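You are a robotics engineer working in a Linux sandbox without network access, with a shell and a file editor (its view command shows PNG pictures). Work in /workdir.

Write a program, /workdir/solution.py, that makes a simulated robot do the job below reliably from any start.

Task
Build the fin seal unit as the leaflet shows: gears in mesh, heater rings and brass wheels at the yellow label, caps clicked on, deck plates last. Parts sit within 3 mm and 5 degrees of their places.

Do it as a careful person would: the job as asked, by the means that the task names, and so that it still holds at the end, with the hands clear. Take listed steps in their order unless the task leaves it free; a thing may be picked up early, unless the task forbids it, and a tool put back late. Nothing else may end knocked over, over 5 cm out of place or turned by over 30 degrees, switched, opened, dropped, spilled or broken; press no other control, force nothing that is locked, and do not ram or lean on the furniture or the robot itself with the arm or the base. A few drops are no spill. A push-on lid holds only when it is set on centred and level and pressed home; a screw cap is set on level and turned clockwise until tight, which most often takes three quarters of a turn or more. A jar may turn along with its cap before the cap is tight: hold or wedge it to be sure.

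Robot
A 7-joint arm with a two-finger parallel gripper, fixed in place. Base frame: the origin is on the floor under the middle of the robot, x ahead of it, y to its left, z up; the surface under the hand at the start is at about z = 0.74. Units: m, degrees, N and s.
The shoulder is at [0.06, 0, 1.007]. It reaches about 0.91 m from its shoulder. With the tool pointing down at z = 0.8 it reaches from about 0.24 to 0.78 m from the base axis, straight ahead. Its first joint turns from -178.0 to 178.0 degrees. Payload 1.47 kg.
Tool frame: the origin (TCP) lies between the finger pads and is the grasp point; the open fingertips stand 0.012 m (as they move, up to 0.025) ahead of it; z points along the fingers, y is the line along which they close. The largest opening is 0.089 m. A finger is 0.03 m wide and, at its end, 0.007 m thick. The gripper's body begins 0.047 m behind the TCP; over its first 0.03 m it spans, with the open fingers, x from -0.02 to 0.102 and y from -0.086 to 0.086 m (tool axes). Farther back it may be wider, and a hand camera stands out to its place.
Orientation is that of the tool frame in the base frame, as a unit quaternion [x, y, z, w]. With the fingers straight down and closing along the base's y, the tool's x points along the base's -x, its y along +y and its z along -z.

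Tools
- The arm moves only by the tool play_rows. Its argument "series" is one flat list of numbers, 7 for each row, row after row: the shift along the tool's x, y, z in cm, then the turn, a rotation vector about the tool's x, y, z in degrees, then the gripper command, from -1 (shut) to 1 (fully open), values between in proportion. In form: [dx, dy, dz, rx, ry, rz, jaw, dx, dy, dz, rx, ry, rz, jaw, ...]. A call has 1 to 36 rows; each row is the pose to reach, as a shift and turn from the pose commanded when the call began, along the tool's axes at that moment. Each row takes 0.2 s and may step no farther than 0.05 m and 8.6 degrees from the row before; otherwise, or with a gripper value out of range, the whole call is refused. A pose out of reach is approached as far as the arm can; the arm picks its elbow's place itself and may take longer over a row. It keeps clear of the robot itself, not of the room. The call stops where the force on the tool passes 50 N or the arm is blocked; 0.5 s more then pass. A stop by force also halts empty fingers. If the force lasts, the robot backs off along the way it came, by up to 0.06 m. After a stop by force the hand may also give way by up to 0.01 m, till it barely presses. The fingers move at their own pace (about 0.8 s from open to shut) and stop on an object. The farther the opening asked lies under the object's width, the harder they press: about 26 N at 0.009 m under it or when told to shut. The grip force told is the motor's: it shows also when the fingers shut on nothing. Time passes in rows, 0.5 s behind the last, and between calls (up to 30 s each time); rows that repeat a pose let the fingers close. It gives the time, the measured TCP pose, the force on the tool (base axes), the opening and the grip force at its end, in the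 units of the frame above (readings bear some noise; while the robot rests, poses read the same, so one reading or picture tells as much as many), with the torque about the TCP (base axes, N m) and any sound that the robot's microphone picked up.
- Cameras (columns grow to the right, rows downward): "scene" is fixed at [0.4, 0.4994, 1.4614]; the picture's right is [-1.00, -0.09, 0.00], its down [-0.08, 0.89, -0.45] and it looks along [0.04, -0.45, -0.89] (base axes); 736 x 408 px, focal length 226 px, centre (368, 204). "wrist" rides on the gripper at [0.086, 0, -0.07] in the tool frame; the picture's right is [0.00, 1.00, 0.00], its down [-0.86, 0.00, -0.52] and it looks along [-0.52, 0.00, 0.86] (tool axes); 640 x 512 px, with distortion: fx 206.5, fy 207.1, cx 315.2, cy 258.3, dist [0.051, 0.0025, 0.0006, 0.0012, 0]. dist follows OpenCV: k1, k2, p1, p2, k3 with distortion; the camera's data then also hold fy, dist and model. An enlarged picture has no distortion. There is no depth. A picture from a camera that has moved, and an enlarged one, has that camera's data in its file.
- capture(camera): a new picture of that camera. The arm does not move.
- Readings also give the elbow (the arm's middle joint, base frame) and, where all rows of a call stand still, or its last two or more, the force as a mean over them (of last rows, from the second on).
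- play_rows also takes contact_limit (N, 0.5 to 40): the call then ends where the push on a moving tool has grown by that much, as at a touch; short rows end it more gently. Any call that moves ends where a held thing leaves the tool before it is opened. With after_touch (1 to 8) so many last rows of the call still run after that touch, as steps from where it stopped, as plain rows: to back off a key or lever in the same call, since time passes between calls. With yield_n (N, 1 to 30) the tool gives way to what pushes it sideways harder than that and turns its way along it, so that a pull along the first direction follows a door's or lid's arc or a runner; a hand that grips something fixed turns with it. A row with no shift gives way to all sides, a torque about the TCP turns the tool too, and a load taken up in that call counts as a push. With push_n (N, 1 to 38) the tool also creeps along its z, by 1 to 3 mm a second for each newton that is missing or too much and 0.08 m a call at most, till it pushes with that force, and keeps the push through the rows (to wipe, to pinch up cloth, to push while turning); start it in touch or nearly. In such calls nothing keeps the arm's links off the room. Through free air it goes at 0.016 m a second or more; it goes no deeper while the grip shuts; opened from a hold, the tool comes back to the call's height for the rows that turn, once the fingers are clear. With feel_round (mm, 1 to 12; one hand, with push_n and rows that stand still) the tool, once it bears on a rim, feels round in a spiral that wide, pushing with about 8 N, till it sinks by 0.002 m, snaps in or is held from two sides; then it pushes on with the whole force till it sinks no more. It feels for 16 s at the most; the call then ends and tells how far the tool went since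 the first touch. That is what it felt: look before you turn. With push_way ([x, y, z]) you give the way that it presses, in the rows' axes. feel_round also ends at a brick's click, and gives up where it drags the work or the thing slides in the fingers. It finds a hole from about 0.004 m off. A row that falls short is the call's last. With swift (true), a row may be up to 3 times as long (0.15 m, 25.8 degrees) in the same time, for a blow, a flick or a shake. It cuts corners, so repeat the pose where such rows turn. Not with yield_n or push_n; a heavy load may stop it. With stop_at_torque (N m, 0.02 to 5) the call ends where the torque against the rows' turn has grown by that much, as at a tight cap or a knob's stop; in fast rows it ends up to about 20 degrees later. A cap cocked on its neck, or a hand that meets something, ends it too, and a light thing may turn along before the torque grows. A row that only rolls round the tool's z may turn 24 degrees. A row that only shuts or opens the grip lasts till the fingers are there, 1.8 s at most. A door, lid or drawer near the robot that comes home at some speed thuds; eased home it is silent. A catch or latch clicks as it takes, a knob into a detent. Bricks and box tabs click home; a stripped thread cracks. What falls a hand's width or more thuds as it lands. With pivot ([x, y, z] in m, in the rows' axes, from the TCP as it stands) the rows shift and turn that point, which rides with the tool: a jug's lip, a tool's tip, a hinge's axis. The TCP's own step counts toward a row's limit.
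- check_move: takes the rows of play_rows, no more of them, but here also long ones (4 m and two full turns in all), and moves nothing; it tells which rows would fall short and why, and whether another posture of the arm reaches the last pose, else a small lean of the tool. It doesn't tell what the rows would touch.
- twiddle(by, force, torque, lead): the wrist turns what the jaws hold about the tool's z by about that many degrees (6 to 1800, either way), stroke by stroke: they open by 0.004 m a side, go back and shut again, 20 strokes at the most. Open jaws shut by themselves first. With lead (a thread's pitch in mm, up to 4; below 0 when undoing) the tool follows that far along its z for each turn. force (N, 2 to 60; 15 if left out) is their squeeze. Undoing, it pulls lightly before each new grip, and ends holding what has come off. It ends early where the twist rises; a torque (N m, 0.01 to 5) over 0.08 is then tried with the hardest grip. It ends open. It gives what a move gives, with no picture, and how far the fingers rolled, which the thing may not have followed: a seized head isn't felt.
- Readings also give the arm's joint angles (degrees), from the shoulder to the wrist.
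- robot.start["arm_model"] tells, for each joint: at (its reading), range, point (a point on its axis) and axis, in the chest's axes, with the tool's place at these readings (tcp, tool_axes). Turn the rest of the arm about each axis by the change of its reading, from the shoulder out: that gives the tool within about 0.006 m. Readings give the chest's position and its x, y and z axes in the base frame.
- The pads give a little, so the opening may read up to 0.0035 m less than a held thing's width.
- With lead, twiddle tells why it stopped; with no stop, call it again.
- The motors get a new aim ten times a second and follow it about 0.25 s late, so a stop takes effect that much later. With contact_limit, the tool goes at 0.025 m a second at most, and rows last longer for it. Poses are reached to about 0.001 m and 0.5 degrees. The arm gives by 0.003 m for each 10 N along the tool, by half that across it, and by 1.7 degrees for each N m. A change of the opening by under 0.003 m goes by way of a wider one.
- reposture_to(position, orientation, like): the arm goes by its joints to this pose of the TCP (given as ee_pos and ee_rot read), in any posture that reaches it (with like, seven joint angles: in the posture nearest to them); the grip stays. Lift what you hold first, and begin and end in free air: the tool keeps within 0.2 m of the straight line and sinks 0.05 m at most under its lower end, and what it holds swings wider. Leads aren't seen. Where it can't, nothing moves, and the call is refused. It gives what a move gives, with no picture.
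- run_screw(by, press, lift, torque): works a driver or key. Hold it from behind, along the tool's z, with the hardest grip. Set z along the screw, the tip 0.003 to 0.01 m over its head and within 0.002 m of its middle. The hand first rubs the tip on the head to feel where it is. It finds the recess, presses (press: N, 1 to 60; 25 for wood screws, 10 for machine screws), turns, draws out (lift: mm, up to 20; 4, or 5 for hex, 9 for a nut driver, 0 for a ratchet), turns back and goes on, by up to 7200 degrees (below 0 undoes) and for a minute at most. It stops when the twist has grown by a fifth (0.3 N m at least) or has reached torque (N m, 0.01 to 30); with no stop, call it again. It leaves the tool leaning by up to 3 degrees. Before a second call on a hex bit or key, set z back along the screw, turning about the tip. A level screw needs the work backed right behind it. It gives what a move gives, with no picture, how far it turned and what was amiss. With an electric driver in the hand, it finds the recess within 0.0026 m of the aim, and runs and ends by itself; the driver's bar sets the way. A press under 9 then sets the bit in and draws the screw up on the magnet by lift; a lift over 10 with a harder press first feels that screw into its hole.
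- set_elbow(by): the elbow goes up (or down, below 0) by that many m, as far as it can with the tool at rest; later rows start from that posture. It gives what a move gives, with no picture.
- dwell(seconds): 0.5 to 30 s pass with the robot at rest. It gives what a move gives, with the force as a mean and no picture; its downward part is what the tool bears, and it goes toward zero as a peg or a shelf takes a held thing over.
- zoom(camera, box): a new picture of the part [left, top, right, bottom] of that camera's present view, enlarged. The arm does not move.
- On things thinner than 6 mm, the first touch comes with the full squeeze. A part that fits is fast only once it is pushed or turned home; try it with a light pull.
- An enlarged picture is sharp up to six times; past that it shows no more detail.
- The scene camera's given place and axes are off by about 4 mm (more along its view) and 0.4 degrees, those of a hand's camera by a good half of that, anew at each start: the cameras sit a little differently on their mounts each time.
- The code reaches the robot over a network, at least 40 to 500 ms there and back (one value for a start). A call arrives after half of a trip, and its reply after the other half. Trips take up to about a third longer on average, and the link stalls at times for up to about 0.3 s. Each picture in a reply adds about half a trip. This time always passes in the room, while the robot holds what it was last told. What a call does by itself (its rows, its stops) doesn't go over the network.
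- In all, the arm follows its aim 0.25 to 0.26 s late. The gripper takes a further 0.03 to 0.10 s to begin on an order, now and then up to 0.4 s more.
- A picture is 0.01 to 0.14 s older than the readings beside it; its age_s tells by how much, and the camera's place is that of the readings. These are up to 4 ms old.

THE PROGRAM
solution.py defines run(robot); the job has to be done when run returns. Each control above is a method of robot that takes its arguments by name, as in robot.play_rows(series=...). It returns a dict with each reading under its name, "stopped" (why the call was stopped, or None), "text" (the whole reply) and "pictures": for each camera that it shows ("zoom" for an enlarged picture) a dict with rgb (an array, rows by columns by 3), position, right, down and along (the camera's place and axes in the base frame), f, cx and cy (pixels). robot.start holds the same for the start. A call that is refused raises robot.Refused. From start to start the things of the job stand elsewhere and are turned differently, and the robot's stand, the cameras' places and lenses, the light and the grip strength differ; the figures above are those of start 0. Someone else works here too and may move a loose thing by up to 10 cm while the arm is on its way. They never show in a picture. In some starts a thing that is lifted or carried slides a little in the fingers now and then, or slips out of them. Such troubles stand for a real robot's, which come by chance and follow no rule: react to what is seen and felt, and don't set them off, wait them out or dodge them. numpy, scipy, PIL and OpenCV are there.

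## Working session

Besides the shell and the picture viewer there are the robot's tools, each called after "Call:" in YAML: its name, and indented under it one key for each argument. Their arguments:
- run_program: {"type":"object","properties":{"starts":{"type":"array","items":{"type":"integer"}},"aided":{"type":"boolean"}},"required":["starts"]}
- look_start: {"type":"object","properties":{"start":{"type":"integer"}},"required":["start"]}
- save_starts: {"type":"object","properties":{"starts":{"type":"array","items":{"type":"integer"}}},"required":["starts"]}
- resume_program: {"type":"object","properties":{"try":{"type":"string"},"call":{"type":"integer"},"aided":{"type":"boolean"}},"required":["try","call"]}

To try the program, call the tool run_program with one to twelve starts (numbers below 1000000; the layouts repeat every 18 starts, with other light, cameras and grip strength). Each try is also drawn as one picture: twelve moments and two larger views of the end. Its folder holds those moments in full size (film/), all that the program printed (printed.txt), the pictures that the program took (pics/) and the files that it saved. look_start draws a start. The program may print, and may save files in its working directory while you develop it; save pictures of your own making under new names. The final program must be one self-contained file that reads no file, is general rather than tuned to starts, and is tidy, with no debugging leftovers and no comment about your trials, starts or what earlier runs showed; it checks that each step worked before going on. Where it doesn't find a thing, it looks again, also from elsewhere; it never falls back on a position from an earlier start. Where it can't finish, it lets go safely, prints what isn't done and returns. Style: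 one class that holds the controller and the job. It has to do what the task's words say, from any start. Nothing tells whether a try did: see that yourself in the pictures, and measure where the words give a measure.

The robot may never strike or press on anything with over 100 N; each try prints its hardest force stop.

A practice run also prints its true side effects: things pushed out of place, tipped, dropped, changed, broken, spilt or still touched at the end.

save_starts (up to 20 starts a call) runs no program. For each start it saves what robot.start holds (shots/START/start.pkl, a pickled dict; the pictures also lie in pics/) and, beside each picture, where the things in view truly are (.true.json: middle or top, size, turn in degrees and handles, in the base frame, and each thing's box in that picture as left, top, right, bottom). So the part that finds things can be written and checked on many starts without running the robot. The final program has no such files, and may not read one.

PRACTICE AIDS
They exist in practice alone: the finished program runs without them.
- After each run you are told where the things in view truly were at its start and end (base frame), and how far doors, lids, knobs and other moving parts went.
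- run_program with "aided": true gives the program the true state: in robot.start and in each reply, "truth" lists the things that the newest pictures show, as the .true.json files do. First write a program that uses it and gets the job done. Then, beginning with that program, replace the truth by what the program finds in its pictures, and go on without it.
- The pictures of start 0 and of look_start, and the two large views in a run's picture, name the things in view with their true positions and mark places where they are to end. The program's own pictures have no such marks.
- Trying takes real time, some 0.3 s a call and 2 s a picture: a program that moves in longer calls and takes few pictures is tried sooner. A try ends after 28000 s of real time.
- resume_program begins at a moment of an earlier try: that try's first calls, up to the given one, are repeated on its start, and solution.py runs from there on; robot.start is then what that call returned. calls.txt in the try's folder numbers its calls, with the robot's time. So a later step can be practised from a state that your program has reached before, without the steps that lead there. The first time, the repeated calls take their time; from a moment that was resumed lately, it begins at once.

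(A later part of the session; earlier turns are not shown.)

```bash
cd /workdir && sed -n 860,1240p dev/src.py
```

```text
        freedom holds how far it may shift (m) along and turn (degrees) about the axes (its own, if none);
        ranges holds how far from each edge the picture is searched, round by round.
        """
        spread = np.r_[freedom[:3], np.radians(freedom[3:]), [0.006] * 3 * calibrate, [0.004] * 3 * calibrate]
        shown = [self.visible(view, name, frame) for view in views]
        if sum(map(len, shown)) < 12:
            return frame, 0.0
        mount, x, axes = self.mount, np.zeros(len(spread)), frame.rot if axes is None else axes

        def unpack(x):
            x = x * spread
            moved = Frame(frame.pos + axes.apply(x[:3]), Rotation.from_rotvec(axes.apply(x[3:6])) * frame.rot)
            return moved, mount + x[6:] if calibrate else mount

        def misses(x, matches):
            moved, seat = unpack(x)
            return np.concatenate([((self.project(view, self.place(moved, edges[:, :3]), seat) - uv) * n).sum(1)
                                   for view, edges, (uv, n, _) in zip(views, shown, matches)])

        for reach in ranges:
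            moved, self.mount = unpack(x)
            matches = [self.nearest_edges(view, moved, edges, reach) for view, edges in zip(views, shown)]
            clear = np.concatenate([match[2] for match in matches])
            noise = np.concatenate([np.full(len(edges), 0.3 + 0.12 * reach * self.scale(view, moved))
                                    for view, edges in zip(views, shown)])
            for _ in range(4):
                miss = misses(x, matches)
                slope = np.array([misses(x + 1e-3 * e, matches) - miss for e in np.eye(len(x))]).T / 1e-3
                weight = clear / (noise ** 2 + miss ** 2) / 4
                x -= np.linalg.solve(slope.T * weight @ slope + np.eye(len(x)), slope.T * weight @ miss + x)
        moved, self.mount = unpack(x)
        matches = [self.nearest_edges(view, moved, edges, max(0.7 * MM, ranges[-1]))
                   for view, edges in zip(views, shown)]
        agree = np.abs(misses(x, matches)) < np.maximum(2 * noise, 0.6 * MM * self.scale(views[0], moved))
        return moved, float((agree & np.concatenate([match[2] for match in matches])).mean())

    def nearest_edges(self, view, frame, edges, reach):
        """For each point of a model's edges, the picture's edge beside it and whether there is one."""
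        uv, normals = self.normals(view, frame, edges)
        span = max(2.0, reach * self.scale(view, frame))
        steps = np.arange(-span - 0.5, span + 0.75, 0.5)
        across = self.strength(view["slopes"], uv + steps[:, None, None] * normals, normals)
        peaks = (across[1:-1] >= across[2:]) & (across[1:-1] > across[:-2])
        rating = np.sqrt(across[1:-1]) * peaks * np.exp(-(steps[1:-1, None] / span) ** 2)
        at, each = rating.argmax(0) + 1, np.arange(len(uv))
        before, peak, after = (across[at + i, each] for i in (-1, 0, 1))
        offset = steps[at] + np.clip(0.25 * (before - after) / np.minimum(before - 2 * peak + after, -1e-9), -0.5, 0.5)
        found = uv + offset[:, None] * normals
        along = self.strength(view["slopes"], found, normals[:, ::-1] * [-1, 1])
        return found, normals, (rating.max(0) > 0) & (peak > 0.012) & (peak > 1.5 * along)

    @staticmethod
    def grid(reach, step):
        span = np.arange(-reach, reach + step / 2, step)
        return np.array([[x, y, 0] for x in span for y in span])

    def measure(self, view, name, frame):
        """The exact frame of a level part that lies within a few millimetres of the given one."""
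        kind = KINDS[name]
        if name == "deck plate":
            turns = np.add.outer([0, 180], np.arange(-2.5, 2.6, 0.5)).ravel()
            shifts = self.grid(8 * MM, 0.8 * MM)
        else:
            turns = np.arange(9) * 40 / kind.teeth if kind.teeth else [0]
            shifts = self.grid(5 * MM, 0.5 * MM)
        frame = self.best_match(view, name, [Frame(frame.pos, self.spin(t) * frame.rot) for t in turns], shifts)
        turn = 3.0 if len(turns) > 1 else 0.0
        return self.fit([view], name, frame, (2 * MM, 2 * MM, 0, 0, 0, turn), (1.0 * MM, 0.7 * MM, 0.5 * MM))

    def span(self, name, frame, margin):
        """Points round a thing, for a picture that takes it in."""
        points = self.surface(name)
        return self.place(frame, points[:, :3] + margin * points[:, 3:] * [1, 1, 0])

    def overlook(self, point, heading, tilt, distance, above=0.34):
        """The pose from which the hand's camera sees the point that far above the picture's middle."""
        rot = self.downward(heading, tilt)
        sight = self.eye_axes.T @ [0, -above, np.sqrt(1 - above ** 2)]
        return self.in_reach(Frame(point - rot.apply(self.eye + distance * sight), rot))

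    def measure_base(self):
        """Views the base from all sides. The first time, that also gives the table and the camera's seat."""
        views, bearing, first = [], self.polar(self.base.pos)[1], not self.mount.any()
        for turn, tilt in ((140, 0), (70, 28), (0, 0), (-70, 28), (-140, 0)):
            self.travel(self.overlook(self.base.pos + 0.04 * UP, bearing + turn, tilt, 0.27))
            views.append(self.look(self.span("base", self.base, 0.015), 230 if self.held else 290))
        turned = [Frame(self.base.pos, self.spin(t) * self.base.rot) for t in np.arange(-3, 3.1, 0.5)]
        matches = [self.best_match(view, "base", turned, self.grid(14 * MM, MM)) for view in views]
        # A camera that sits a little aside on its mount sees the base off by the same shift from every side.
        terms = np.vstack([np.c_[np.eye(2), view["axes"][:2, :2].T * -first] for view in views])
        x, y, *aside = np.linalg.lstsq(terms, np.ravel([match.pos[:2] for match in matches]), rcond=None)[0]
        self.mount[3:5] += aside
        frame = self.flat((x, y), np.median([self.wrap(self.yaw(match.rot) - self.yaw(self.base.rot))
                                             for match in matches]) + self.yaw(self.base.rot))
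        for ranges in ((5, 4, 3), (3, 2, 1.5, 1, 1)):
            frame, share = self.fit(views, "base", frame, (0.01, 0.01, 0.01 * first, 0, 0, 3),
                                    np.multiply(ranges, MM), calibrate=first)
        self.note("calibrated", share, frame.pos * 1000, self.yaw(frame.rot), np.degrees(self.mount[:3]), self.mount[3:] * 1000)  #D
        if share > 0.5:
            self.base, self.table = frame, frame.pos[2]
        elif first:
            self.mount = np.zeros(6)
        return share > 0.5

    def locate_base(self):
        """Measures the base where it is thought to be; if it is not there, searches for it."""
        if self.base is not None and self.measure_base():
            return
        views = self.survey(with_base=True)
        if self.base is None or not self.measure_base():
            raise Trouble("the base was not found")
        # The camera's seat is known now, so the same pictures give truer places.
        self.loose = [part for part in self.loose if part.get("stray")]
        self.digest(views)

    # ---------------------------------------------------------------- finding a part that lies anyhow

    def silhouette(self, view, points, margin):
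        """A mask of the picture over a convex thing."""
        mask = np.zeros(view["rgb"].shape[:2], np.float32)
        hull = cv2.convexHull(np.clip(self.project(view, points), -9999, 9999).astype(np.int32))
        cv2.fillConvexPoly(mask, hull, 1)
        return cv2.polylines(mask, [hull], True, 1, int(1 + 2 * margin * view["f"] / 0.3))

    @staticmethod
    def broad(mask, radius):
        """Those parts of a mask that a disc of that radius fits into."""
        mask = cv2.morphologyEx(mask.astype(np.uint8), cv2.MORPH_CLOSE, np.ones((5, 5), np.uint8))
        core = cv2.distanceTransform(mask, cv2.DIST_L2, 5) > radius
        return cv2.distanceTransform(np.uint8(~core), cv2.DIST_L2, 5) < 1.2 * radius

    def prisms(self, things):
        """The name and the corners of each prism of the things; the base's plate comes first."""
        return [(name, self.place(frame, np.vstack([outline[:, :3] + z * UP for z in heights])))
                for name, frame in things for outline, *heights in self.solids(name, 4 * MM)]

    def idler_map(self, view, maps, things):
        """The idler has the table's colour: it shows against the base, and elsewhere by its many edges."""
        tan, prisms = np.maximum(maps["table"], maps["idler"]), self.prisms(things)
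        rough = np.sqrt(view["slopes"][..., 0] + view["slopes"][..., 2]) * cv2.erode(np.float32(tan > 0.3), np.ones((7, 7)))
        for _, points in prisms:
            rough *= 1 - self.silhouette(view, points, 5 * MM)
        rough = self.ramp(cv2.GaussianBlur(rough, (0, 0), 2.5 * MM * view["f"] / 0.3), 0.008, 0.02)
        return np.maximum(rough, tan * self.silhouette(view, prisms[0][1], 0))

    def evidence(self, view, name, things):
        """For each pixel, how much it speaks for a part of that kind that is none of the known things."""
        maps = self.colours(view["rgb"], self.past_hand(view) > 0.5, 0.3 / view["f"])
        like, shiny = self.idler_map(view, maps, things) if name == "idler" else maps[name], name in SHINY
        matrix = self.camera(view) @ self.plane(self.map_corner, MAP_STEP, self.table)
        explained = 1 - cv2.warpPerspective(self.tabletop, matrix, like.shape[::-1])
        if len(self.leaflet):
            explained = np.maximum(explained, self.silhouette(view, self.leaflet, 6 * MM))
        if shiny and KINDS[name].band:
            explained = np.maximum(explained, self.broad(like > 0.4, 0.02 * view["f"] / 0.3))
        for thing, points in self.prisms(things)[1:]:
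            mask = self.silhouette(view, points, 1.5 * MM)
            if thing == "steel gear" and shiny:
                explained = np.maximum(explained, mask * cv2.dilate(maps[thing], np.ones((5, 5))))
            elif thing == name or shiny or (maps[name] * mask).sum() > 0.2 * mask.sum():
                explained = np.maximum(explained, mask)
        against = 0.15 if shiny else 0.3 + 0.5 * np.maximum(maps["table"], maps["base"])
        view["evidence"], view["seen"] = (like * (1 - explained) - against * (maps["seen"] - like)), maps["seen"]
        view["depth"] = self.depth(view, np.vstack([self.shell(*thing, 2 * MM) for thing in things]))

    def depth(self, view, points):
        """For each pixel, how far off the nearest of the points is."""
        depth, away = np.ones(view["rgb"].shape[:2], np.float32), (points - view["position"]) @ view["axes"][2]
        col, row = np.clip(self.project(view, points).round(), 0, np.subtract(depth.shape[::-1], 1)).astype(int).T
        np.minimum.at(depth, (row, col), away)
        return cv2.erode(depth, np.ones((int(0.01 * view["f"]) | 1,) * 2, np.uint8))

    def pattern(self, name):
        """A part's coloured points and its edges, about its middle.

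        An edge is a point, its direction, the normals of its two sides and whether it is sharp.
        """
        kind = KINDS[name]
        spacing, top = min(kind.radius / 4, 0.009), kind.floor or kind.height
        points, edges = self.surface(name, spacing).copy(), []

        def add(line, one, other, sharp=1):
            edges.append(np.hstack([line, 0 * line[:, :3] + one, 0 * line[:, :3] + other, 0 * line[:, :1] + sharp]))

        for outline, low, high in self.solids(name, spacing)[bool(kind.teeth):]:
            out = np.cross(outline[:, 3:], UP)
            for z, normal in ((high, UP), (low, -UP))[:2 - bool(low)]:
                add(outline + [0, 0, z, 0, 0, 0], out, normal)
            for z in np.linspace(low, high, 5)[1:4] if kind.band else ():
                add(np.c_[outline[:, :3] + z * UP, 0 * out + UP],
                    *(self.spin(turn / len(out)).apply(out) for turn in (-180, 180)), sharp=0)
        for z, normal in ((top, UP), (0, -UP)):
            for turn, side in itertools.product(range(kind.teeth), (-1, 1)):
                flank = np.array([[kind.radius - 2.1 * MM, side * 1.5 * MM, z], [1, -0.2 * side, 0]])
                add(self.spin(360 * turn / kind.teeth).apply(flank).reshape(1, 6), normal, normal)
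            for x in () if kind.band else (-PIN[0], PIN[0]):
                add(self.circle(x, HOLE_Y, z, HOLE_RADIUS, 20), normal, normal)
        if kind.band:
            for radius in kind.rims[1:]:
                add(self.circle(0, 0, kind.height, radius, 16), UP, UP)
            for radius in kind.rims[1:] or (BORE,):
                add(self.circle(0, 0, 0, radius, 16), -UP, -UP)
            radius = np.hypot(points[:, 0], points[:, 1])
            points[:, :2] *= np.minimum((kind.root or 1) / (radius[:, None] + 1e-9), 1)
            covered = (points[:, 2] == kind.floor) & (points[:, 5] > 0) & (radius < kind.grip / 2)
            points = points[(points[:, 5] == 0) | (radius >= kind.band[0]) & (radius <= kind.band[1] + MM) & ~covered]
        edges = np.vstack(edges)
        points[:, 2] -= top / 2
        edges[:, 2] -= top / 2
        return points.astype(np.float32), edges.astype(np.float32), top / 2

    def agreement(self, views, pattern, places, turns):
        """For each of many poses, how well the pictures show the part's colour and its edges there."""
        (points, edges, half), colour, outline = pattern, 0.0, 0.0
        for view in views:
            camera = self.camera(view)
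            matrix = (camera[:, :3] @ turns).transpose(0, 2, 1).astype(np.float32)
            origin = (places @ camera[:, :3].T + camera[:, 3])[:, None].astype(np.float32)
            eye = np.einsum("nij,ni->nj", turns, view["position"] - places).astype(np.float32)
            eye /= np.linalg.norm(eye, axis=1, keepdims=True)
            highest = np.where(eye[:, 2:] > -0.3, 1, half + 0.1 * MM)
            seen = points[:, :3] @ matrix + origin
            facing = np.maximum(eye @ points[:, 3:].T, 0) * (points[:, 2] < highest)
            uv = seen[..., :2] / seen[..., 2:]
            facing *= seen[..., 2] < self.sample(view["depth"], uv) + 5 * MM
            colour += (self.sample(view["evidence"], uv) * facing).mean(1) / 0.28
            seen, way = edges[:, :3] @ matrix + origin, edges[:, 3:6] @ matrix
            uv = seen[..., :2] / seen[..., 2:]
            x, y = np.moveaxis(way[..., :2] - uv * way[..., 2:], 2, 0)
            one, other = eye @ edges[:, 6:9].T, eye @ edges[:, 9:12].T
            shown = (np.maximum(one, other) > 0) & (np.minimum(one, other) < edges[:, 12]) & (edges[:, 2] < highest)
            xx, xy, yy = np.moveaxis(self.sample(view["soft"], uv), 2, 0)
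            along = np.maximum((xx * x * x + 2 * xy * x * y + yy * y * y) / (x * x + y * y + 1e-9), 0)
            across, along = np.sqrt(np.maximum(xx + yy - along, 0)), np.sqrt(along)
            outline += ((across - along) / (across + along + 0.02) * shown).sum(1) / (shown.sum(1) + 1e-9)
        return colour / len(views), outline / len(views)

    def find_pose(self, views, name, places):
        """The part's best pose near any of the places: tries many at random, then betters the best step by step."""
        pattern, random = self.pattern(name), np.random.default_rng(0)
        points, _, half = pattern
        levers = np.sqrt((points[:, :3] ** 2).sum(1, keepdims=True) - points[:, :3] ** 2).max(0)
        angles = random.uniform([-180, -25, -180], [180, 25, 180], (len(places), 3))
        turns = Rotation.from_euler("ZYX", angles, degrees=True).as_matrix()

        def rated(places, turns):
            sunk = self.table - places[:, 2] - (turns[:, 2] @ points[:, :3].T).min(1)
            colour, outline = self.agreement(views, pattern, places, turns)
            return 0.6 * colour + outline - 50 * np.maximum(sunk - MM, 0)

        def bettered(places, turns, count, largest, smallest):
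            for step, size in enumerate(np.geomspace(largest, smallest, 6)):
                for view in views:
                    blur = np.clip(0.5 * size, 0.3 * MM, 1.2 * MM) * view["f"] / 0.3
                    view["soft"] = cv2.GaussianBlur(view["slopes"], (0, 0), blur)
                if step == 0:
                    best = np.argsort(-rated(places, turns))[:count]
                    places, turns = places[best], turns[best]
                noise = random.normal(0, size, (count, 60, 6)) * random.random((count, 60, 1))
                noise[:, 0] = 0
                spins = Rotation.from_rotvec((noise[..., 3:] / levers).reshape(-1, 3)).as_matrix()
                places, turns = (places[:, None] + noise[..., :3]).reshape(-1, 3), np.repeat(turns, 60, 0) @ spins
                best = rated(places, turns).reshape(count, 60).argmax(1) + 60 * np.arange(count)
                places, turns = places[best], turns[best]
            order = np.argsort(-rated(places, turns))
            return places[order], turns[order]

        places, turns = bettered(places, turns, 24, 6 * MM, 2 * MM)
        rolls = np.c_[180 * random.integers(2, size=4000), random.uniform(-180, 180, 4000)]
        near = places[0] + random.normal(0, KINDS[name].height / 3, (4000, 3))
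        rolled = bettered(near, turns[0] @ Rotation.from_euler("ZX", rolls, degrees=True).as_matrix(),
                          24, 4 * MM, 1.5 * MM)
        yaws = np.degrees(np.arctan2(turns[0, 1, 0], turns[0, 0, 0])) + rolls[:1000, 0] + rolls[:1000, 1] / 40
        level = bettered(near[:1000] * [1, 1, 0] + (self.table + half) * UP, self.spin(yaws[:, None]).as_matrix(),
                         6, 3 * MM, 1.5 * MM)
        places, turns = (np.vstack([a[:4], b[:7], c[:3]]) for a, b, c in zip((places, turns), rolled, level))
        places, turns = bettered(np.vstack([places, places]), np.vstack([turns, turns * [1, -1, -1]]), 24, 3 * MM, MM)
        places, turns = bettered(places, turns, 6, MM, 0.25 * MM)
        colour, outline = self.agreement(views, pattern, places[:1], turns[:1])
        frame = Frame(places[0] - turns[0] @ (half * UP), Rotation.from_matrix(turns[0]))
        return frame, float(colour[0]), float(outline[0])

    def votes(self, views, name, cells):
        """For each point in the room, how well the pictures that show it agree on the part's colour there."""
        total, count = 0.0, 0.0
        for view in views:
            uv, blur = self.project(view, cells), 0.5 * min(KINDS[name].radius, 0.025) * view["f"] / 0.3
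            total += np.sqrt(self.sample(cv2.GaussianBlur(np.maximum(view["evidence"], 0), (0, 0), blur), uv))
            count += self.sample(view["seen"], uv)
        return total / np.maximum(count, min(len(views), 3))

    def any_lying(self, views, name, centre, half):
        """The parts of that kind within half of the centre. One that is not upright on the table is a stray."""
        kind, found = KINDS[name], []
        cells = np.array([self.grid(half, 5 * MM) + np.r_[centre[:2], self.table + z]
                          for z in np.arange(5, 100, 5) * MM])
        for _ in range(4):
            votes = self.votes(views, name, cells)
            if votes.max() < 0.3:
                break
            peak = cells[np.unravel_index(votes.argmax(), votes.shape)]
            odds = (votes ** 6 * (np.linalg.norm(cells - peak, axis=2) < 0.03 + kind.radius)).ravel()
            places = np.random.default_rng(0).choice(cells.reshape(-1, 3), 5000, p=odds / odds.sum())
            frame, colour, outline = self.find_pose(views, name, places)
            if name in REVERSIBLE and frame.rot.apply(UP)[2] < 0:
                frame = self.chain(frame, Frame(kind.height * UP, self.downward(0)))
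            part = {"name": name, "frame": self.squared(name, frame), "score": min(1.6 * outline + 0.2 * colour, 1)}
            part["stray"] = (self.lean(frame.rot) > (12 if kind.band else 4)
                             or abs(frame.pos[2] - self.table) > 4 * MM)
            self.note("lying", name, votes.max(), colour, outline, self.middle(part) * 1000, "lean", self.lean(frame.rot), part["stray"])  #D
            part["c"], part["o"], part["v"] = colour, outline, votes.max()  #D
            least = 0.28 + 0.07 * (name in SHINY) - 0.1 * colour if colour > 0.2 else 0.5
            if outline > least and self.is_borne(part, found) and all(
                    np.linalg.norm(self.middle(part) - self.middle(other)) > 0.015 for other in found):
                found.append(part)
            for view in views:
                for points in (self.shell(name, frame), self.circle(*peak, 6 * MM)[:, :3]):
                    view["evidence"] = np.minimum(view["evidence"], 1 - self.silhouette(view, points, 2 * MM))
        return [part if part["stray"] else dict(part, frame=self.flat(self.middle(part), self.yaw(part["frame"].rot)))
                for part in found]

    def is_borne(self, part, others):
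        """Whether the part rests on the table or on something else."""
        shell = self.shell(part["name"], part["frame"])
        things = self.things() + [(other["name"], other["frame"]) for other in others]
        gap = cKDTree(np.vstack([self.shell(*thing) for thing in things])).query(shell)[0].min()
        return min(gap, shell[:, 2].min() - self.table) < 6 * MM

    def squared(self, name, frame):
        """A round part on the table lies on a face or squarely on its side: the frame, set right to that."""
        lean, axis = self.lean(frame.rot), np.cross(UP, frame.rot.apply(UP))
        off, lowest = self.wrap(lean, 90), self.shell(name, frame)[:, 2].min()
        if not KINDS[name].band or lean < 45 or abs(off) > 10 or lowest > self.table + 3 * MM:
            return frame
        return self.turned(frame, self.place(frame, KINDS[name].height / 2 * UP), -off * axis / np.linalg.norm(axis))

    def middle(self, part):
        return self.place(part["frame"], KINDS[part["name"]].height / 2 * UP)

    def hunt(self, name, point, half=0.16):
        """Looks at a place from four sides and maps it anew; gives the parts of that kind, however they lie."""
        centre, views = np.r_[point[:2], self.table + 0.03], []
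        self.opening = FULL_OPENING
        for turn in np.array([135, 45, -45, -135]) * np.copysign(1, self.wrist_turn(self.aim)):
            self.travel(self.overlook(centre, self.polar(centre)[1] + turn, 0, 0.24 + 0.5 * half, 0.1))
            views.append(self.look(self.circle(*centre, half + 0.01)[:, :3], 330))
        self.loose = [part for part in self.loose
                      if part["name"] != name or np.linalg.norm(self.middle(part)[:2] - centre[:2]) > half - 0.02]
        plain = [part for view in views for part in self.round_parts(view, centre, half) if part["score"] > 0.7]
        self.remember([part for part in plain if part["name"] != name])
        self.weigh(views, name)
        found = self.any_lying(views, name, centre, half)
        self.loose = [part for part in self.loose + [part for part in plain if part["name"] == name]
                      if all(np.linalg.norm(self.middle(part) - self.middle(new)) > 0.015 for new in found)]
        self.remember(found)
        return found

    def weigh(self, views, name):
        """Marks in each view what may be a part of that kind other than those that are known for sure."""
        unsure = [part["frame"] for part in self.loose if part["score"] < 0.7]
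        things = [thing for thing in self.things() if not any(thing[1] is frame for frame in unsure)]
        for view in views:
            self.evidence(view, name, things)

    def suspects(self, views, name):
        """The places on the table where a sweep shows the part's colour though no part is known there."""
        self.weigh(views, name)
        cells = self.map_cells(self.table + 0.011)
        votes = np.max([self.votes(views[i:i + 2], name, cells) for i in range(len(views) - 1)], axis=0)
        votes *= cv2.erode(self.tabletop, np.ones((7, 7), np.uint8))
        peaks = (votes == cv2.dilate(votes, np.ones((41, 41), np.uint8))) & (votes > 0.35)
        self.note("suspects", np.c_[votes[peaks], cells[peaks] * 1000])  #D
        return cells[peaks][np.argsort(-votes[peaks])]

    # ---------------------------------------------------------------- picking

    def seat(self, slot):
        return self.chain(self.base, Frame(np.r_[slot.xy, slot.z], self.spin(slot.turn)))

    def grasp(self, name, frame, heading, tilt=0.0):
```

```bash
cd /workdir && sed -n 1240,1580p dev/src.py
```

```text
    def grasp(self, name, frame, heading, tilt=0.0):
        """The tool's pose for taking the part, the fingertips' lowest corner just over its floor."""
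        kind, lean = KINDS[name], np.radians(tilt)
        point = self.place(frame, [0, np.mean(RAIL_Y) if name == "deck plate" else 0, 0])
        tip = point + (kind.floor + 3.2 * MM + 0.015 * np.sin(lean)) * UP
        if tilt:
            tip += self.spin(heading).apply([0.0105 * np.cos(lean), 0, 0])
        rot = self.downward(heading, tilt)
        return Frame(tip - self.fingertip(kind.grip) * rot.apply(UP), rot)

    def rate(self, tool, opening, obstacles):
        """How good a pose is to come down to: room for the hand, then an easy posture."""
        turn, room = abs(self.wrist_turn(tool)), np.minimum(self.clearances(tool, opening, obstacles), 0.008)
        return (0.6 * room.min() + 0.4 * room.mean() - (turn > WRIST_TURN)
                - 1e-5 * abs(turn - 90) - 3e-6 * abs(self.wrist_turn(tool) - self.wrist_turn(self.aim)))

    def failed_at(self, point):
        """The tool's poses in the attempts that failed at this place."""
        return [tool for place, tool in self.failures if np.linalg.norm(place[:2] - point[:2]) < 0.015]

    def choose_grasp(self, part):
        """The heading and tilt for taking a part; the hand leans only for what lies far out."""
        name, frame = part["name"], part["frame"]
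        bearing = self.polar(frame.pos)[1]
        if name == "deck plate":
            ways = [(self.yaw(frame.rot) + turn, 0) for turn in (0, 180)]
        else:
            ways = [(bearing + turn, 0) for turn in range(-160, 161, 10)]
            ways += [(bearing + turn, tilt) for turn in range(-30, 31, 10) for tilt in (20, 30, 40, 50)]
        obstacles, opening = self.obstacles(part), KINDS[name].grip + 0.012
        tried = [self.yaw(tool.rot) for tool in self.failed_at(frame.pos)]

        def rating(way):
            (heading, tilt), tool = way, self.grasp(name, frame, *way)
            spare = min(self.spare_reach(tool), self.spare_reach(self.lifted(tool, 0.06)))
            lack = 30 * min(spare, 0) + 0.5 * min(spare - 0.01, 0) * (tilt > 0)
            return (self.rate(tool, opening, obstacles) + lack - 0.006 * (tilt > 0) - 5e-5 * tilt
                    - 0.002 * sum(abs(self.wrap(heading - before)) < 45 for before in tried))

        self.note("grasp way", np.array(max(ways, key=rating)) - [bearing, 0], "rating", 1000 * max(map(rating, ways)), "r", self.polar(frame.pos)[0])  #D
        return max(ways, key=rating)

    def sight(self, frame, half, lowest_row=400):
        """Looks round a place; gives the parts that lie there."""
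        view = self.look(self.place(frame, self.circle(0, 0, 0.01, half)[:, :3]), lowest_row)
        found = self.round_parts(view, frame.pos, half)
        if half > PLATE_HALF[0] + 0.02:
            corner, size = frame.pos[:2] - 0.28, int(0.56 / MAP_STEP)
            maps = self.top_view(view, corner, size, MAP_STEP, self.table + 0.01)
            found += self.plates([view], maps["deck plate"], corner)
        self.note("sight", [(p["name"][:5], round(p["score"], 2), *np.round(p["frame"].pos[:2] * 1000).astype(int).tolist()) for p in found])  #D
        return found

    def searches(self, name):
        """Looks for a missing part ever farther afield, pausing after each look."""
        yield
        if self.failures:
            yield self.hunt(name, self.base.pos)
        for _ in range(2):
            views = self.survey()
            yield
            for point in self.suspects(views, name)[:3]:
                yield self.hunt(name, point, 0.16 if name == "deck plate" else 0.09)

    def find(self, name):
        """The part of that kind to take next, a stray before all others. Any that is missing is looked for."""
        def rank(part):
            return part["score"] - 0.1 * len(self.failed_at(self.middle(part)))

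        needed = sum(slot.name == name for slot in SLOTS[len(self.done):])
        for _ in self.searches(name):
            parts = [part for part in self.loose if part["name"] == name]
            if sum(part["score"] > 0.6 for part in parts) >= needed:
                break
        if not parts:
            raise Trouble(f"no {name} was found")
        return max(sorted(parts, key=rank)[-needed:], key=lambda part: rank(part) + 0.5 * part.get("stray", False))

    def approach(self, part):
        """Brings the hand over the part and sees whether it still lies there; gives it as now seen."""
        name, self.focus = part["name"], part["frame"].pos
        self.opening = FULL_OPENING
        self.travel(self.raised(self.grasp(name, part["frame"], *self.choose_grasp(part))))
        found = self.sight(part["frame"], 0.18 if name == "deck plate" else 0.125)
        self.forget(part)
        self.remember(found)
        same = [other for other in self.loose if other["name"] == name and not other.get("stray") and any(
            seen["name"] == name and self.covers(name, other["frame"], seen["frame"].pos) for seen in found)]
        if not same:
            raise Trouble(f"the {name} is not where it was seen")
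        part = max(same, key=lambda p: p["score"] - 5 * np.linalg.norm(p["frame"].pos - self.focus))
        self.focus = part["frame"].pos
        return part

    def examine(self, part):
        """Measures a loose part in a close picture."""
        name, frame = part["name"], part["frame"]
        view = self.look(self.span(name, frame, 0.011))
        frame, share = self.measure(view, name, frame)
        self.note("measured", name, share, frame.pos * 1000, self.yaw(frame.rot), "moved", (frame.pos - part["frame"].pos) * 1000)  #D
        if share < 0.65:
            raise Trouble(f"the {name} does not lie as it was seen")
        if name == "cap":  #D
            self.note("bore", self.fit([view], "spacer", frame, (0.5 * MM, 0.5 * MM, 0, 0, 0, 0), (0.7 * MM,))[1] - share)  #D
        if name == "cap" and self.fit([view], "spacer", frame, (0.5 * MM, 0.5 * MM, 0, 0, 0, 0), (0.7 * MM,))[1] > share - 0.12:
            raise Trouble("the cap lies upside down")
        part["frame"] = frame

    def pick(self, part):
        """Takes the part from the table; gives the tilt that this needed."""
        part = self.approach(part)
        name, kind = part["name"], KINDS[part["name"]]
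        heading, tilt = self.choose_grasp(part)
        tool = self.grasp(name, part["frame"], heading, tilt)
        self.travel(self.raised(tool))
        self.opening = kind.grip + 0.012
        if not self.play([self.lifted(tool, 0.04)], contact_limit=8):
            raise Trouble(f"something stands over the {name}")
        self.examine(part)
        if name == "deck plate":
            heading += self.wrap(self.yaw(part["frame"].rot) - heading, 180)
        tool = self.grasp(name, part["frame"], heading, tilt)
        self.settle(self.lifted(tool, 0.022), 0.8 * MM)
        if not self.rise(tool.pos[2] - self.measured().pos[2], contact_limit=6):
            raise Trouble(f"the fingers met something beside the {name}")
        self.close_on(part, tool, kind.grip)
        return tilt

    def close_on(self, part, tool, width):
        """Shuts the fingers on the part and makes sure that they have it."""
        self.set_fingers(0.0)
        self.note("gripped", self.state["width"], self.state["grasp_force"], self.state["wrist_force"], self.state["moment"], self.local(self.measured(), tool.pos) * 1000)  #D
        if abs(self.state["width"] - width + MM) > 3 * MM:
            raise Trouble(f"the {part['name']} is not between the fingers")
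        meant = self.chain(self.invert(tool), part["frame"])
        x, _, z = self.local(self.measured(), part["frame"].pos)
        hold = Frame(np.array([x, meant.pos[1], z]), meant.rot)
        self.held = Held(part["name"], hold, hold, width)
        self.forget(part)

    def fetch(self, name):
        """Gets a part of that kind upright into the hand; a stray, or one from far out, is first laid down anew."""
        part = self.find(name)
        for _ in range(8):
            if self.is_awkward(part):
                part = self.rescue(part)
            elif self.pick(part):
                part = self.put_down()
            else:
                return
        raise Trouble(f"the {name} could not be set upright")

    # ---------------------------------------------------------------- picking up a stray

    def is_awkward(self, part):
        """Whether the usual grip won't do: the part is a stray or hemmed in, or that grip has failed on it."""
        name, frame = part["name"], part["frame"]
        if part.get("stray") or len(self.failed_at(self.middle(part))) > 1:
            return True
        tool = self.grasp(name, frame, *self.choose_grasp(part))
        self.note("finger room", 1000 * self.clearances(tool, KINDS[name].grip + 0.012, self.obstacles(part)))  #D
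        room = self.clearances(tool, KINDS[name].grip + 0.012, self.obstacles(part))
        return room[:2].min() < 1.5 * MM or room.min() < -MM

    def pinches(self, name, frame):
        """The ways to pinch a part, in its own frame: closing direction, width and the points that bear."""
        kind = KINDS[name]
        if name == "deck plate":
            bands = ((kind.grip, np.mean(RAIL_Y), (0.01, kind.height)), (2 * PLATE_HALF[1], 0, (0, kind.floor)))
            ways = [([0, side, 0], width, [[x, y, z] for x in (-0.008, 0.008) for z in np.linspace(*zs, 3)])
                    for width, y, zs in bands for side in (-1, 1)]
            ways += [(side * UP, kind.floor, [[x, y, kind.floor / 2] for x in (-0.008, 0.008) for y in (-0.024, -0.02)])
                     for side in (-1, 1)]
            return [(closing, width, np.add(points, [x, 0, 0])) for closing, width, points in ways for x in (0, -0.025, 0.025)]
        top, up = kind.floor or kind.height, frame.rot.inv().apply(UP)
        ways = [(side * UP, top, self.circle(0, 0, top / 2, kind.radius - 3 * MM)[:, :3]) for side in (-1, 1)]
        for width, low, high in {(kind.grip, kind.floor, kind.height), (2 * kind.radius, 0, top)}:
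            ways += [(self.spin(np.degrees(np.arctan2(up[1], up[0])) + turn).apply([1, 0, 0]), width,
                      np.linspace(low, high, 5)[:, None] * UP) for turn in range(0, 360, 15)]
        return ways

    def stray_poses(self, part):
        """The tool's poses that pinch the part, each with the width and with how well the pads cover it."""
        frame = part["frame"]
        for closing, width, points in self.pinches(part["name"], frame):
            y = frame.rot.apply(closing)
            if abs(y[2]) > 0.6:
                continue
            roll = Rotation.from_euler("x", -np.arcsin(y[2]))
            for tilt in range(-30, 61, 10):
                rot = self.downward(np.degrees(np.arctan2(y[1], y[0])) + 90) * roll * Rotation.from_euler(
                    "y", tilt, degrees=True)
                seen = rot.inv().apply(self.place(frame, points))
                for aside, depth in itertools.product((-8 * MM, 0, 8 * MM), np.array([4, 7, 10, 14]) * MM):
                    tip = np.r_[seen.mean(0)[:2] + [aside, 0], seen[:, 2].min() + depth]
                    inside = np.minimum(0.015 - abs(seen[:, 0] - tip[0]), tip[2] - seen[:, 2])
                    cover = min(self.ramp(inside, 0, 6 * MM).sum() / 4, 1)
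                    if cover > 0.3:
                        yield Frame(rot.apply(tip - self.fingertip(width) * UP), rot), width, cover

    def laying(self, name, hold, width):
        """The hand's best attitude for setting the part down, how far from ideal that is and the gap left under it.

        A part rights itself from a moderate lean; failing that, it is best stood squarely on its side.
        """
        kind, ups = KINDS[name], self.attitudes.inv().apply(UP)
        corners = self.hand_corners(width)
        hand = ((corners @ ups.T).min(axis=(1, 2)) - HAND_MARGINS[:, None]).min(0)
        gap = np.maximum((self.shell(name, hold, 6 * MM) @ ups.T).min(0) - hand + MM, 0)
        upright = ups @ hold.rot.apply(UP)
        lean = np.degrees(np.arccos(np.clip(abs(upright) if name in REVERSIBLE else upright, -1, 1)))
        tipping = np.degrees(np.arctan2(min(kind.radius, 0.025), kind.floor or kind.height / 2))
        miss = np.where(lean < tipping - 10, lean, 90 + 4 * abs(lean - 90)) + 6 * gap / MM + 1000 * (gap > 6 * MM)
        miss += 1000 * (name == "deck plate") * (abs(ups @ hold.rot.apply([1, 0, 0])) > 0.1)
        best = np.argmin(miss + 5 * abs(ups[:, 0]) + 15 * abs(ups[:, 1]))
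        return self.attitudes[best], miss[best], gap[best]

    def choose_pinch(self, part):
        """A pose and width for taking a stray, if any: room for the hand, a sure grip, a way to set it upright."""
        name, frame = part["name"], part["frame"]
        everything = np.vstack([self.obstacles(part), self.shell(name, frame)])
        obstacles = everything[np.linalg.norm(everything - self.middle(part), axis=1) < 0.3]
        tried, rated = self.failed_at(self.middle(part)), []
        for tool, width, cover in self.stray_poses(part):
            lowest = (self.hand_corners(width) @ tool.rot.as_matrix()[2]).min(axis=(1, 2)) + tool.pos[2]
            if (lowest - HAND_MARGINS).min() > self.table + MM and self.is_easy(tool):
                miss = self.laying(name, self.chain(self.invert(tool), frame), width)[1]
                again = sum((tool.rot * before.rot.inv()).magnitude() < np.radians(25) for before in tried)
                off_middle = abs(self.local(tool, self.middle(part))[0]) * (name == "deck plate")
                rated.append((40 * cover - np.clip(miss, 10, 200) - 0.15 * (180 - self.lean(tool.rot)) - 25 * again
                              - 300 * off_middle, tool, width))
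        best = (-np.inf,)
        for rating, tool, width in sorted(rated, key=lambda way: -way[0]):
            if rating < best[0]:
                break
            room = min(3.5 * MM, self.wrist_room(tool, everything))
            for pose in (tool, self.backed(tool, 0.015), self.backed(tool, 0.03), self.lifted(self.backed(tool, 0.03), 0.03)):
                if rating - self.crowding(room) > best[0]:
                    room = min(room, self.clearances(pose, width + FINGER_GAP, obstacles).min())
            if rating - self.crowding(room) > best[0]:
                best = rating - self.crowding(room), room, tool, width
        if len(best) == 1 or best[1] < self.least_room(tried) or len(tried) % 4 == 3:
            return None
        self.note("pinch", len(rated), best[0], "room", best[1] * 1000, "width", best[3], "turn", self.wrist_turn(best[2]), "x,y up", np.degrees(np.arcsin(best[2].rot.as_matrix()[2, :2])), "miss, gap", np.multiply(self.laying(name, self.chain(self.invert(best[2]), frame), best[3])[1:], [1, 1000]))  #D
        return best[2:]

    @staticmethod
    def least_room(tried):
        """The clearance at which the hand still feels its way in; it uses up its margins as attempts fail."""
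        return -MM * min(1 + 1.5 * len(tried), 5)

    @staticmethod
    def crowding(room):
        return 1e4 * (3.5 * MM - room) + 8e4 * max(MM - room, 0)

    def backed(self, tool, by):
        return Frame(self.place(tool, -by * UP), tool.rot)

    def way_out(self, part, tool, width):
        """The shift, before going straight up, on which the part and the hand rub least on other things."""
        surface, obstacles = self.surface(part["name"], 3 * MM), self.obstacles(part, 2 * MM)
        obstacles = obstacles[np.linalg.norm(obstacles - tool.pos, axis=1) < 0.2]
        solid = np.hypot(surface[:, 0], surface[:, 1]) > BORE + 2 * MM
        body, tree = self.place(part["frame"], surface[solid, :3] - MM * surface[solid, 3:]), cKDTree(obstacles)

        def rubbing(shift):
            length = np.linalg.norm(shift)
            way = np.vstack([np.linspace(shift, 0, int(length / 0.003), False), shift + np.outer(range(3, 70, 3), MM * UP)])
            hits = np.isfinite(tree.query(body + way[:, None], distance_upper_bound=1.5 * MM)[0]).sum()
            room = min(self.clearances(Frame(tool.pos + by, tool.rot), width, obstacles[::3]).min() for by in way[:-8:4])
            self.last = hits, room  #D
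            return hits / len(body) + 5 * length + 200 * max(-room, 0)

        best = min((self.spin(self.yaw(self.base.rot) + bearing).apply([length, 0, rise]) * MM
                    for length in (0, 3, 6, 10, 15, 25, 40) for rise in (2, 2 + length / 2)
                    for bearing in range(0, 360, 30 if length else 360)), key=rubbing)
        self.note("way out", self.base.rot.inv().apply(best) * 1000, rubbing(best), self.last, "straight", rubbing(2 * MM * UP), self.last)  #D
        return best

    def reach_in(self, part, tool, opening):
        """Brings the fingers gently down their own length to a pose beside the part."""
        before = self.backed(tool, 0.03)
        self.travel(self.lifted(self.raised(before), max(before.pos[2] - self.table - 0.1, 0)))
        self.opening = opening
        if not self.play([self.lifted(before, 0.03), before], contact_limit=8):
            raise Trouble(f"something stands over the {part['name']}")
        self.settle(before, MM)
        self.play([Frame(self.aim.pos + tool.pos - before.pos, self.aim.rot)], contact_limit=6)
        self.note("at stray", self.local(self.measured(), tool.pos) * 1000, self.state["joint angles"])  #D
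        self.look(self.span(part["name"], part["frame"], 0.02))  #D
        if np.linalg.norm(self.measured().pos - tool.pos) > 5 * MM:
            raise Trouble(f"the fingers met something beside the {part['name']}")

    def pushes(self, part, obstacles):
        """Ways to push a part into the open with one finger: a rating, the first pose, the opening and the shift."""
        middle, shell = self.middle(part), self.shell(part["name"], part["frame"])
        tree = cKDTree(obstacles[obstacles[:, 2] > shell[:, 2].min() + 4 * MM])

        def freedom(bearing):
            gaps = tree.query(middle + np.outer(np.linspace(0.01, PUSH, 9), self.spin(bearing).apply([1, 0, 0])))[0]
            return gaps.min() + 0.3 * min(gaps[-1], 0.03)

        for bearing in sorted(np.arange(0, 360, 15) + self.yaw(self.base.rot), key=freedom)[-8:]:
            (way, across), free = self.spin(bearing).apply(np.eye(3)[:2]), freedom(bearing)
            for turn, opening, side in itertools.product((0, 90, 180, 270), (0.0, 0.03, 0.06, FULL_OPENING), (-1, 1)):
                rot = self.downward(bearing + turn)
                half, breadth = (0.015, 1) if turn % 180 == 0 else (0.004 + 0.0075 * (opening == 0), 2.7)
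                touch = Frame(middle - way * (((middle - shell) @ way).max() + half)
                              - rot.apply([0, side * (opening / 2 + 0.004), self.fingertip(opening)]), rot)
                if abs(self.wrist_turn(touch)) > WRIST_TURN or self.spare_reach(self.lifted(touch, 0.03)) < 0:
                    continue
                for gap, aside, up in np.array(list(itertools.product((1.5, 4, 8), range(-4, 5, 2), (-2, 1, 4)))) * MM:
                    tool = Frame(touch.pos - gap * way + breadth * aside * across + up * UP, rot)
                    yield free - 0.3 * abs(aside) - 0.5 * up, tool, opening, PUSH * way

    def nudge(self, part):
        """Pushes a part that the fingers cannot get round out into the open."""
        obstacles, tried = self.obstacles(part), self.failed_at(self.middle(part))
        away = np.linalg.norm(obstacles - self.middle(part), axis=1)
        shell, close, obstacles = self.shell(part["name"], part["frame"]), obstacles[away < 0.06], obstacles[away < 0.3]
        best = (-np.inf,)
        for rating, tool, opening, shift in sorted(self.pushes(part, obstacles), key=lambda push: -push[0]):
            rating -= 0.005 * sum(np.linalg.norm(tool.pos[:2] - before.pos[:2]) < 0.01 for before in tried)
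            room = 3 * MM
            for share, points in [(0, close), (0, shell)] + [(share, obstacles) for share in (0, 0.5, 1, 0.25, 0.75)]:
                room = min(room, self.clearances(Frame(tool.pos + share * shift, tool.rot), opening, points).min())
                if room < self.least_room(tried) or rating + 4 * room <= best[0]:
                    break
            else:
                best = rating + 4 * room, tool, opening, shift
                self.last = room  #D
        if len(best) == 1:
            raise Trouble(f"the fingers cannot get at the {part['name']}")
        _, tool, opening, shift = best
        self.note("nudge", best[0] * 1000, "room", self.last * 1000, self.local(self.base, tool.pos) * 1000, self.yaw(tool.rot) - self.yaw(self.base.rot), opening, self.base.rot.inv().apply(shift) * 1000)  #D
        self.failures.append((self.focus, tool))
        self.reach_in(part, tool, opening)
        self.play([Frame(self.aim.pos + shift, self.aim.rot)], contact_limit=8)
        self.look(self.span(part["name"], part["frame"], 0.06))  #D
        self.play([Frame(self.aim.pos - 0.04 * shift, self.aim.rot)])
        self.rise_clear()
```

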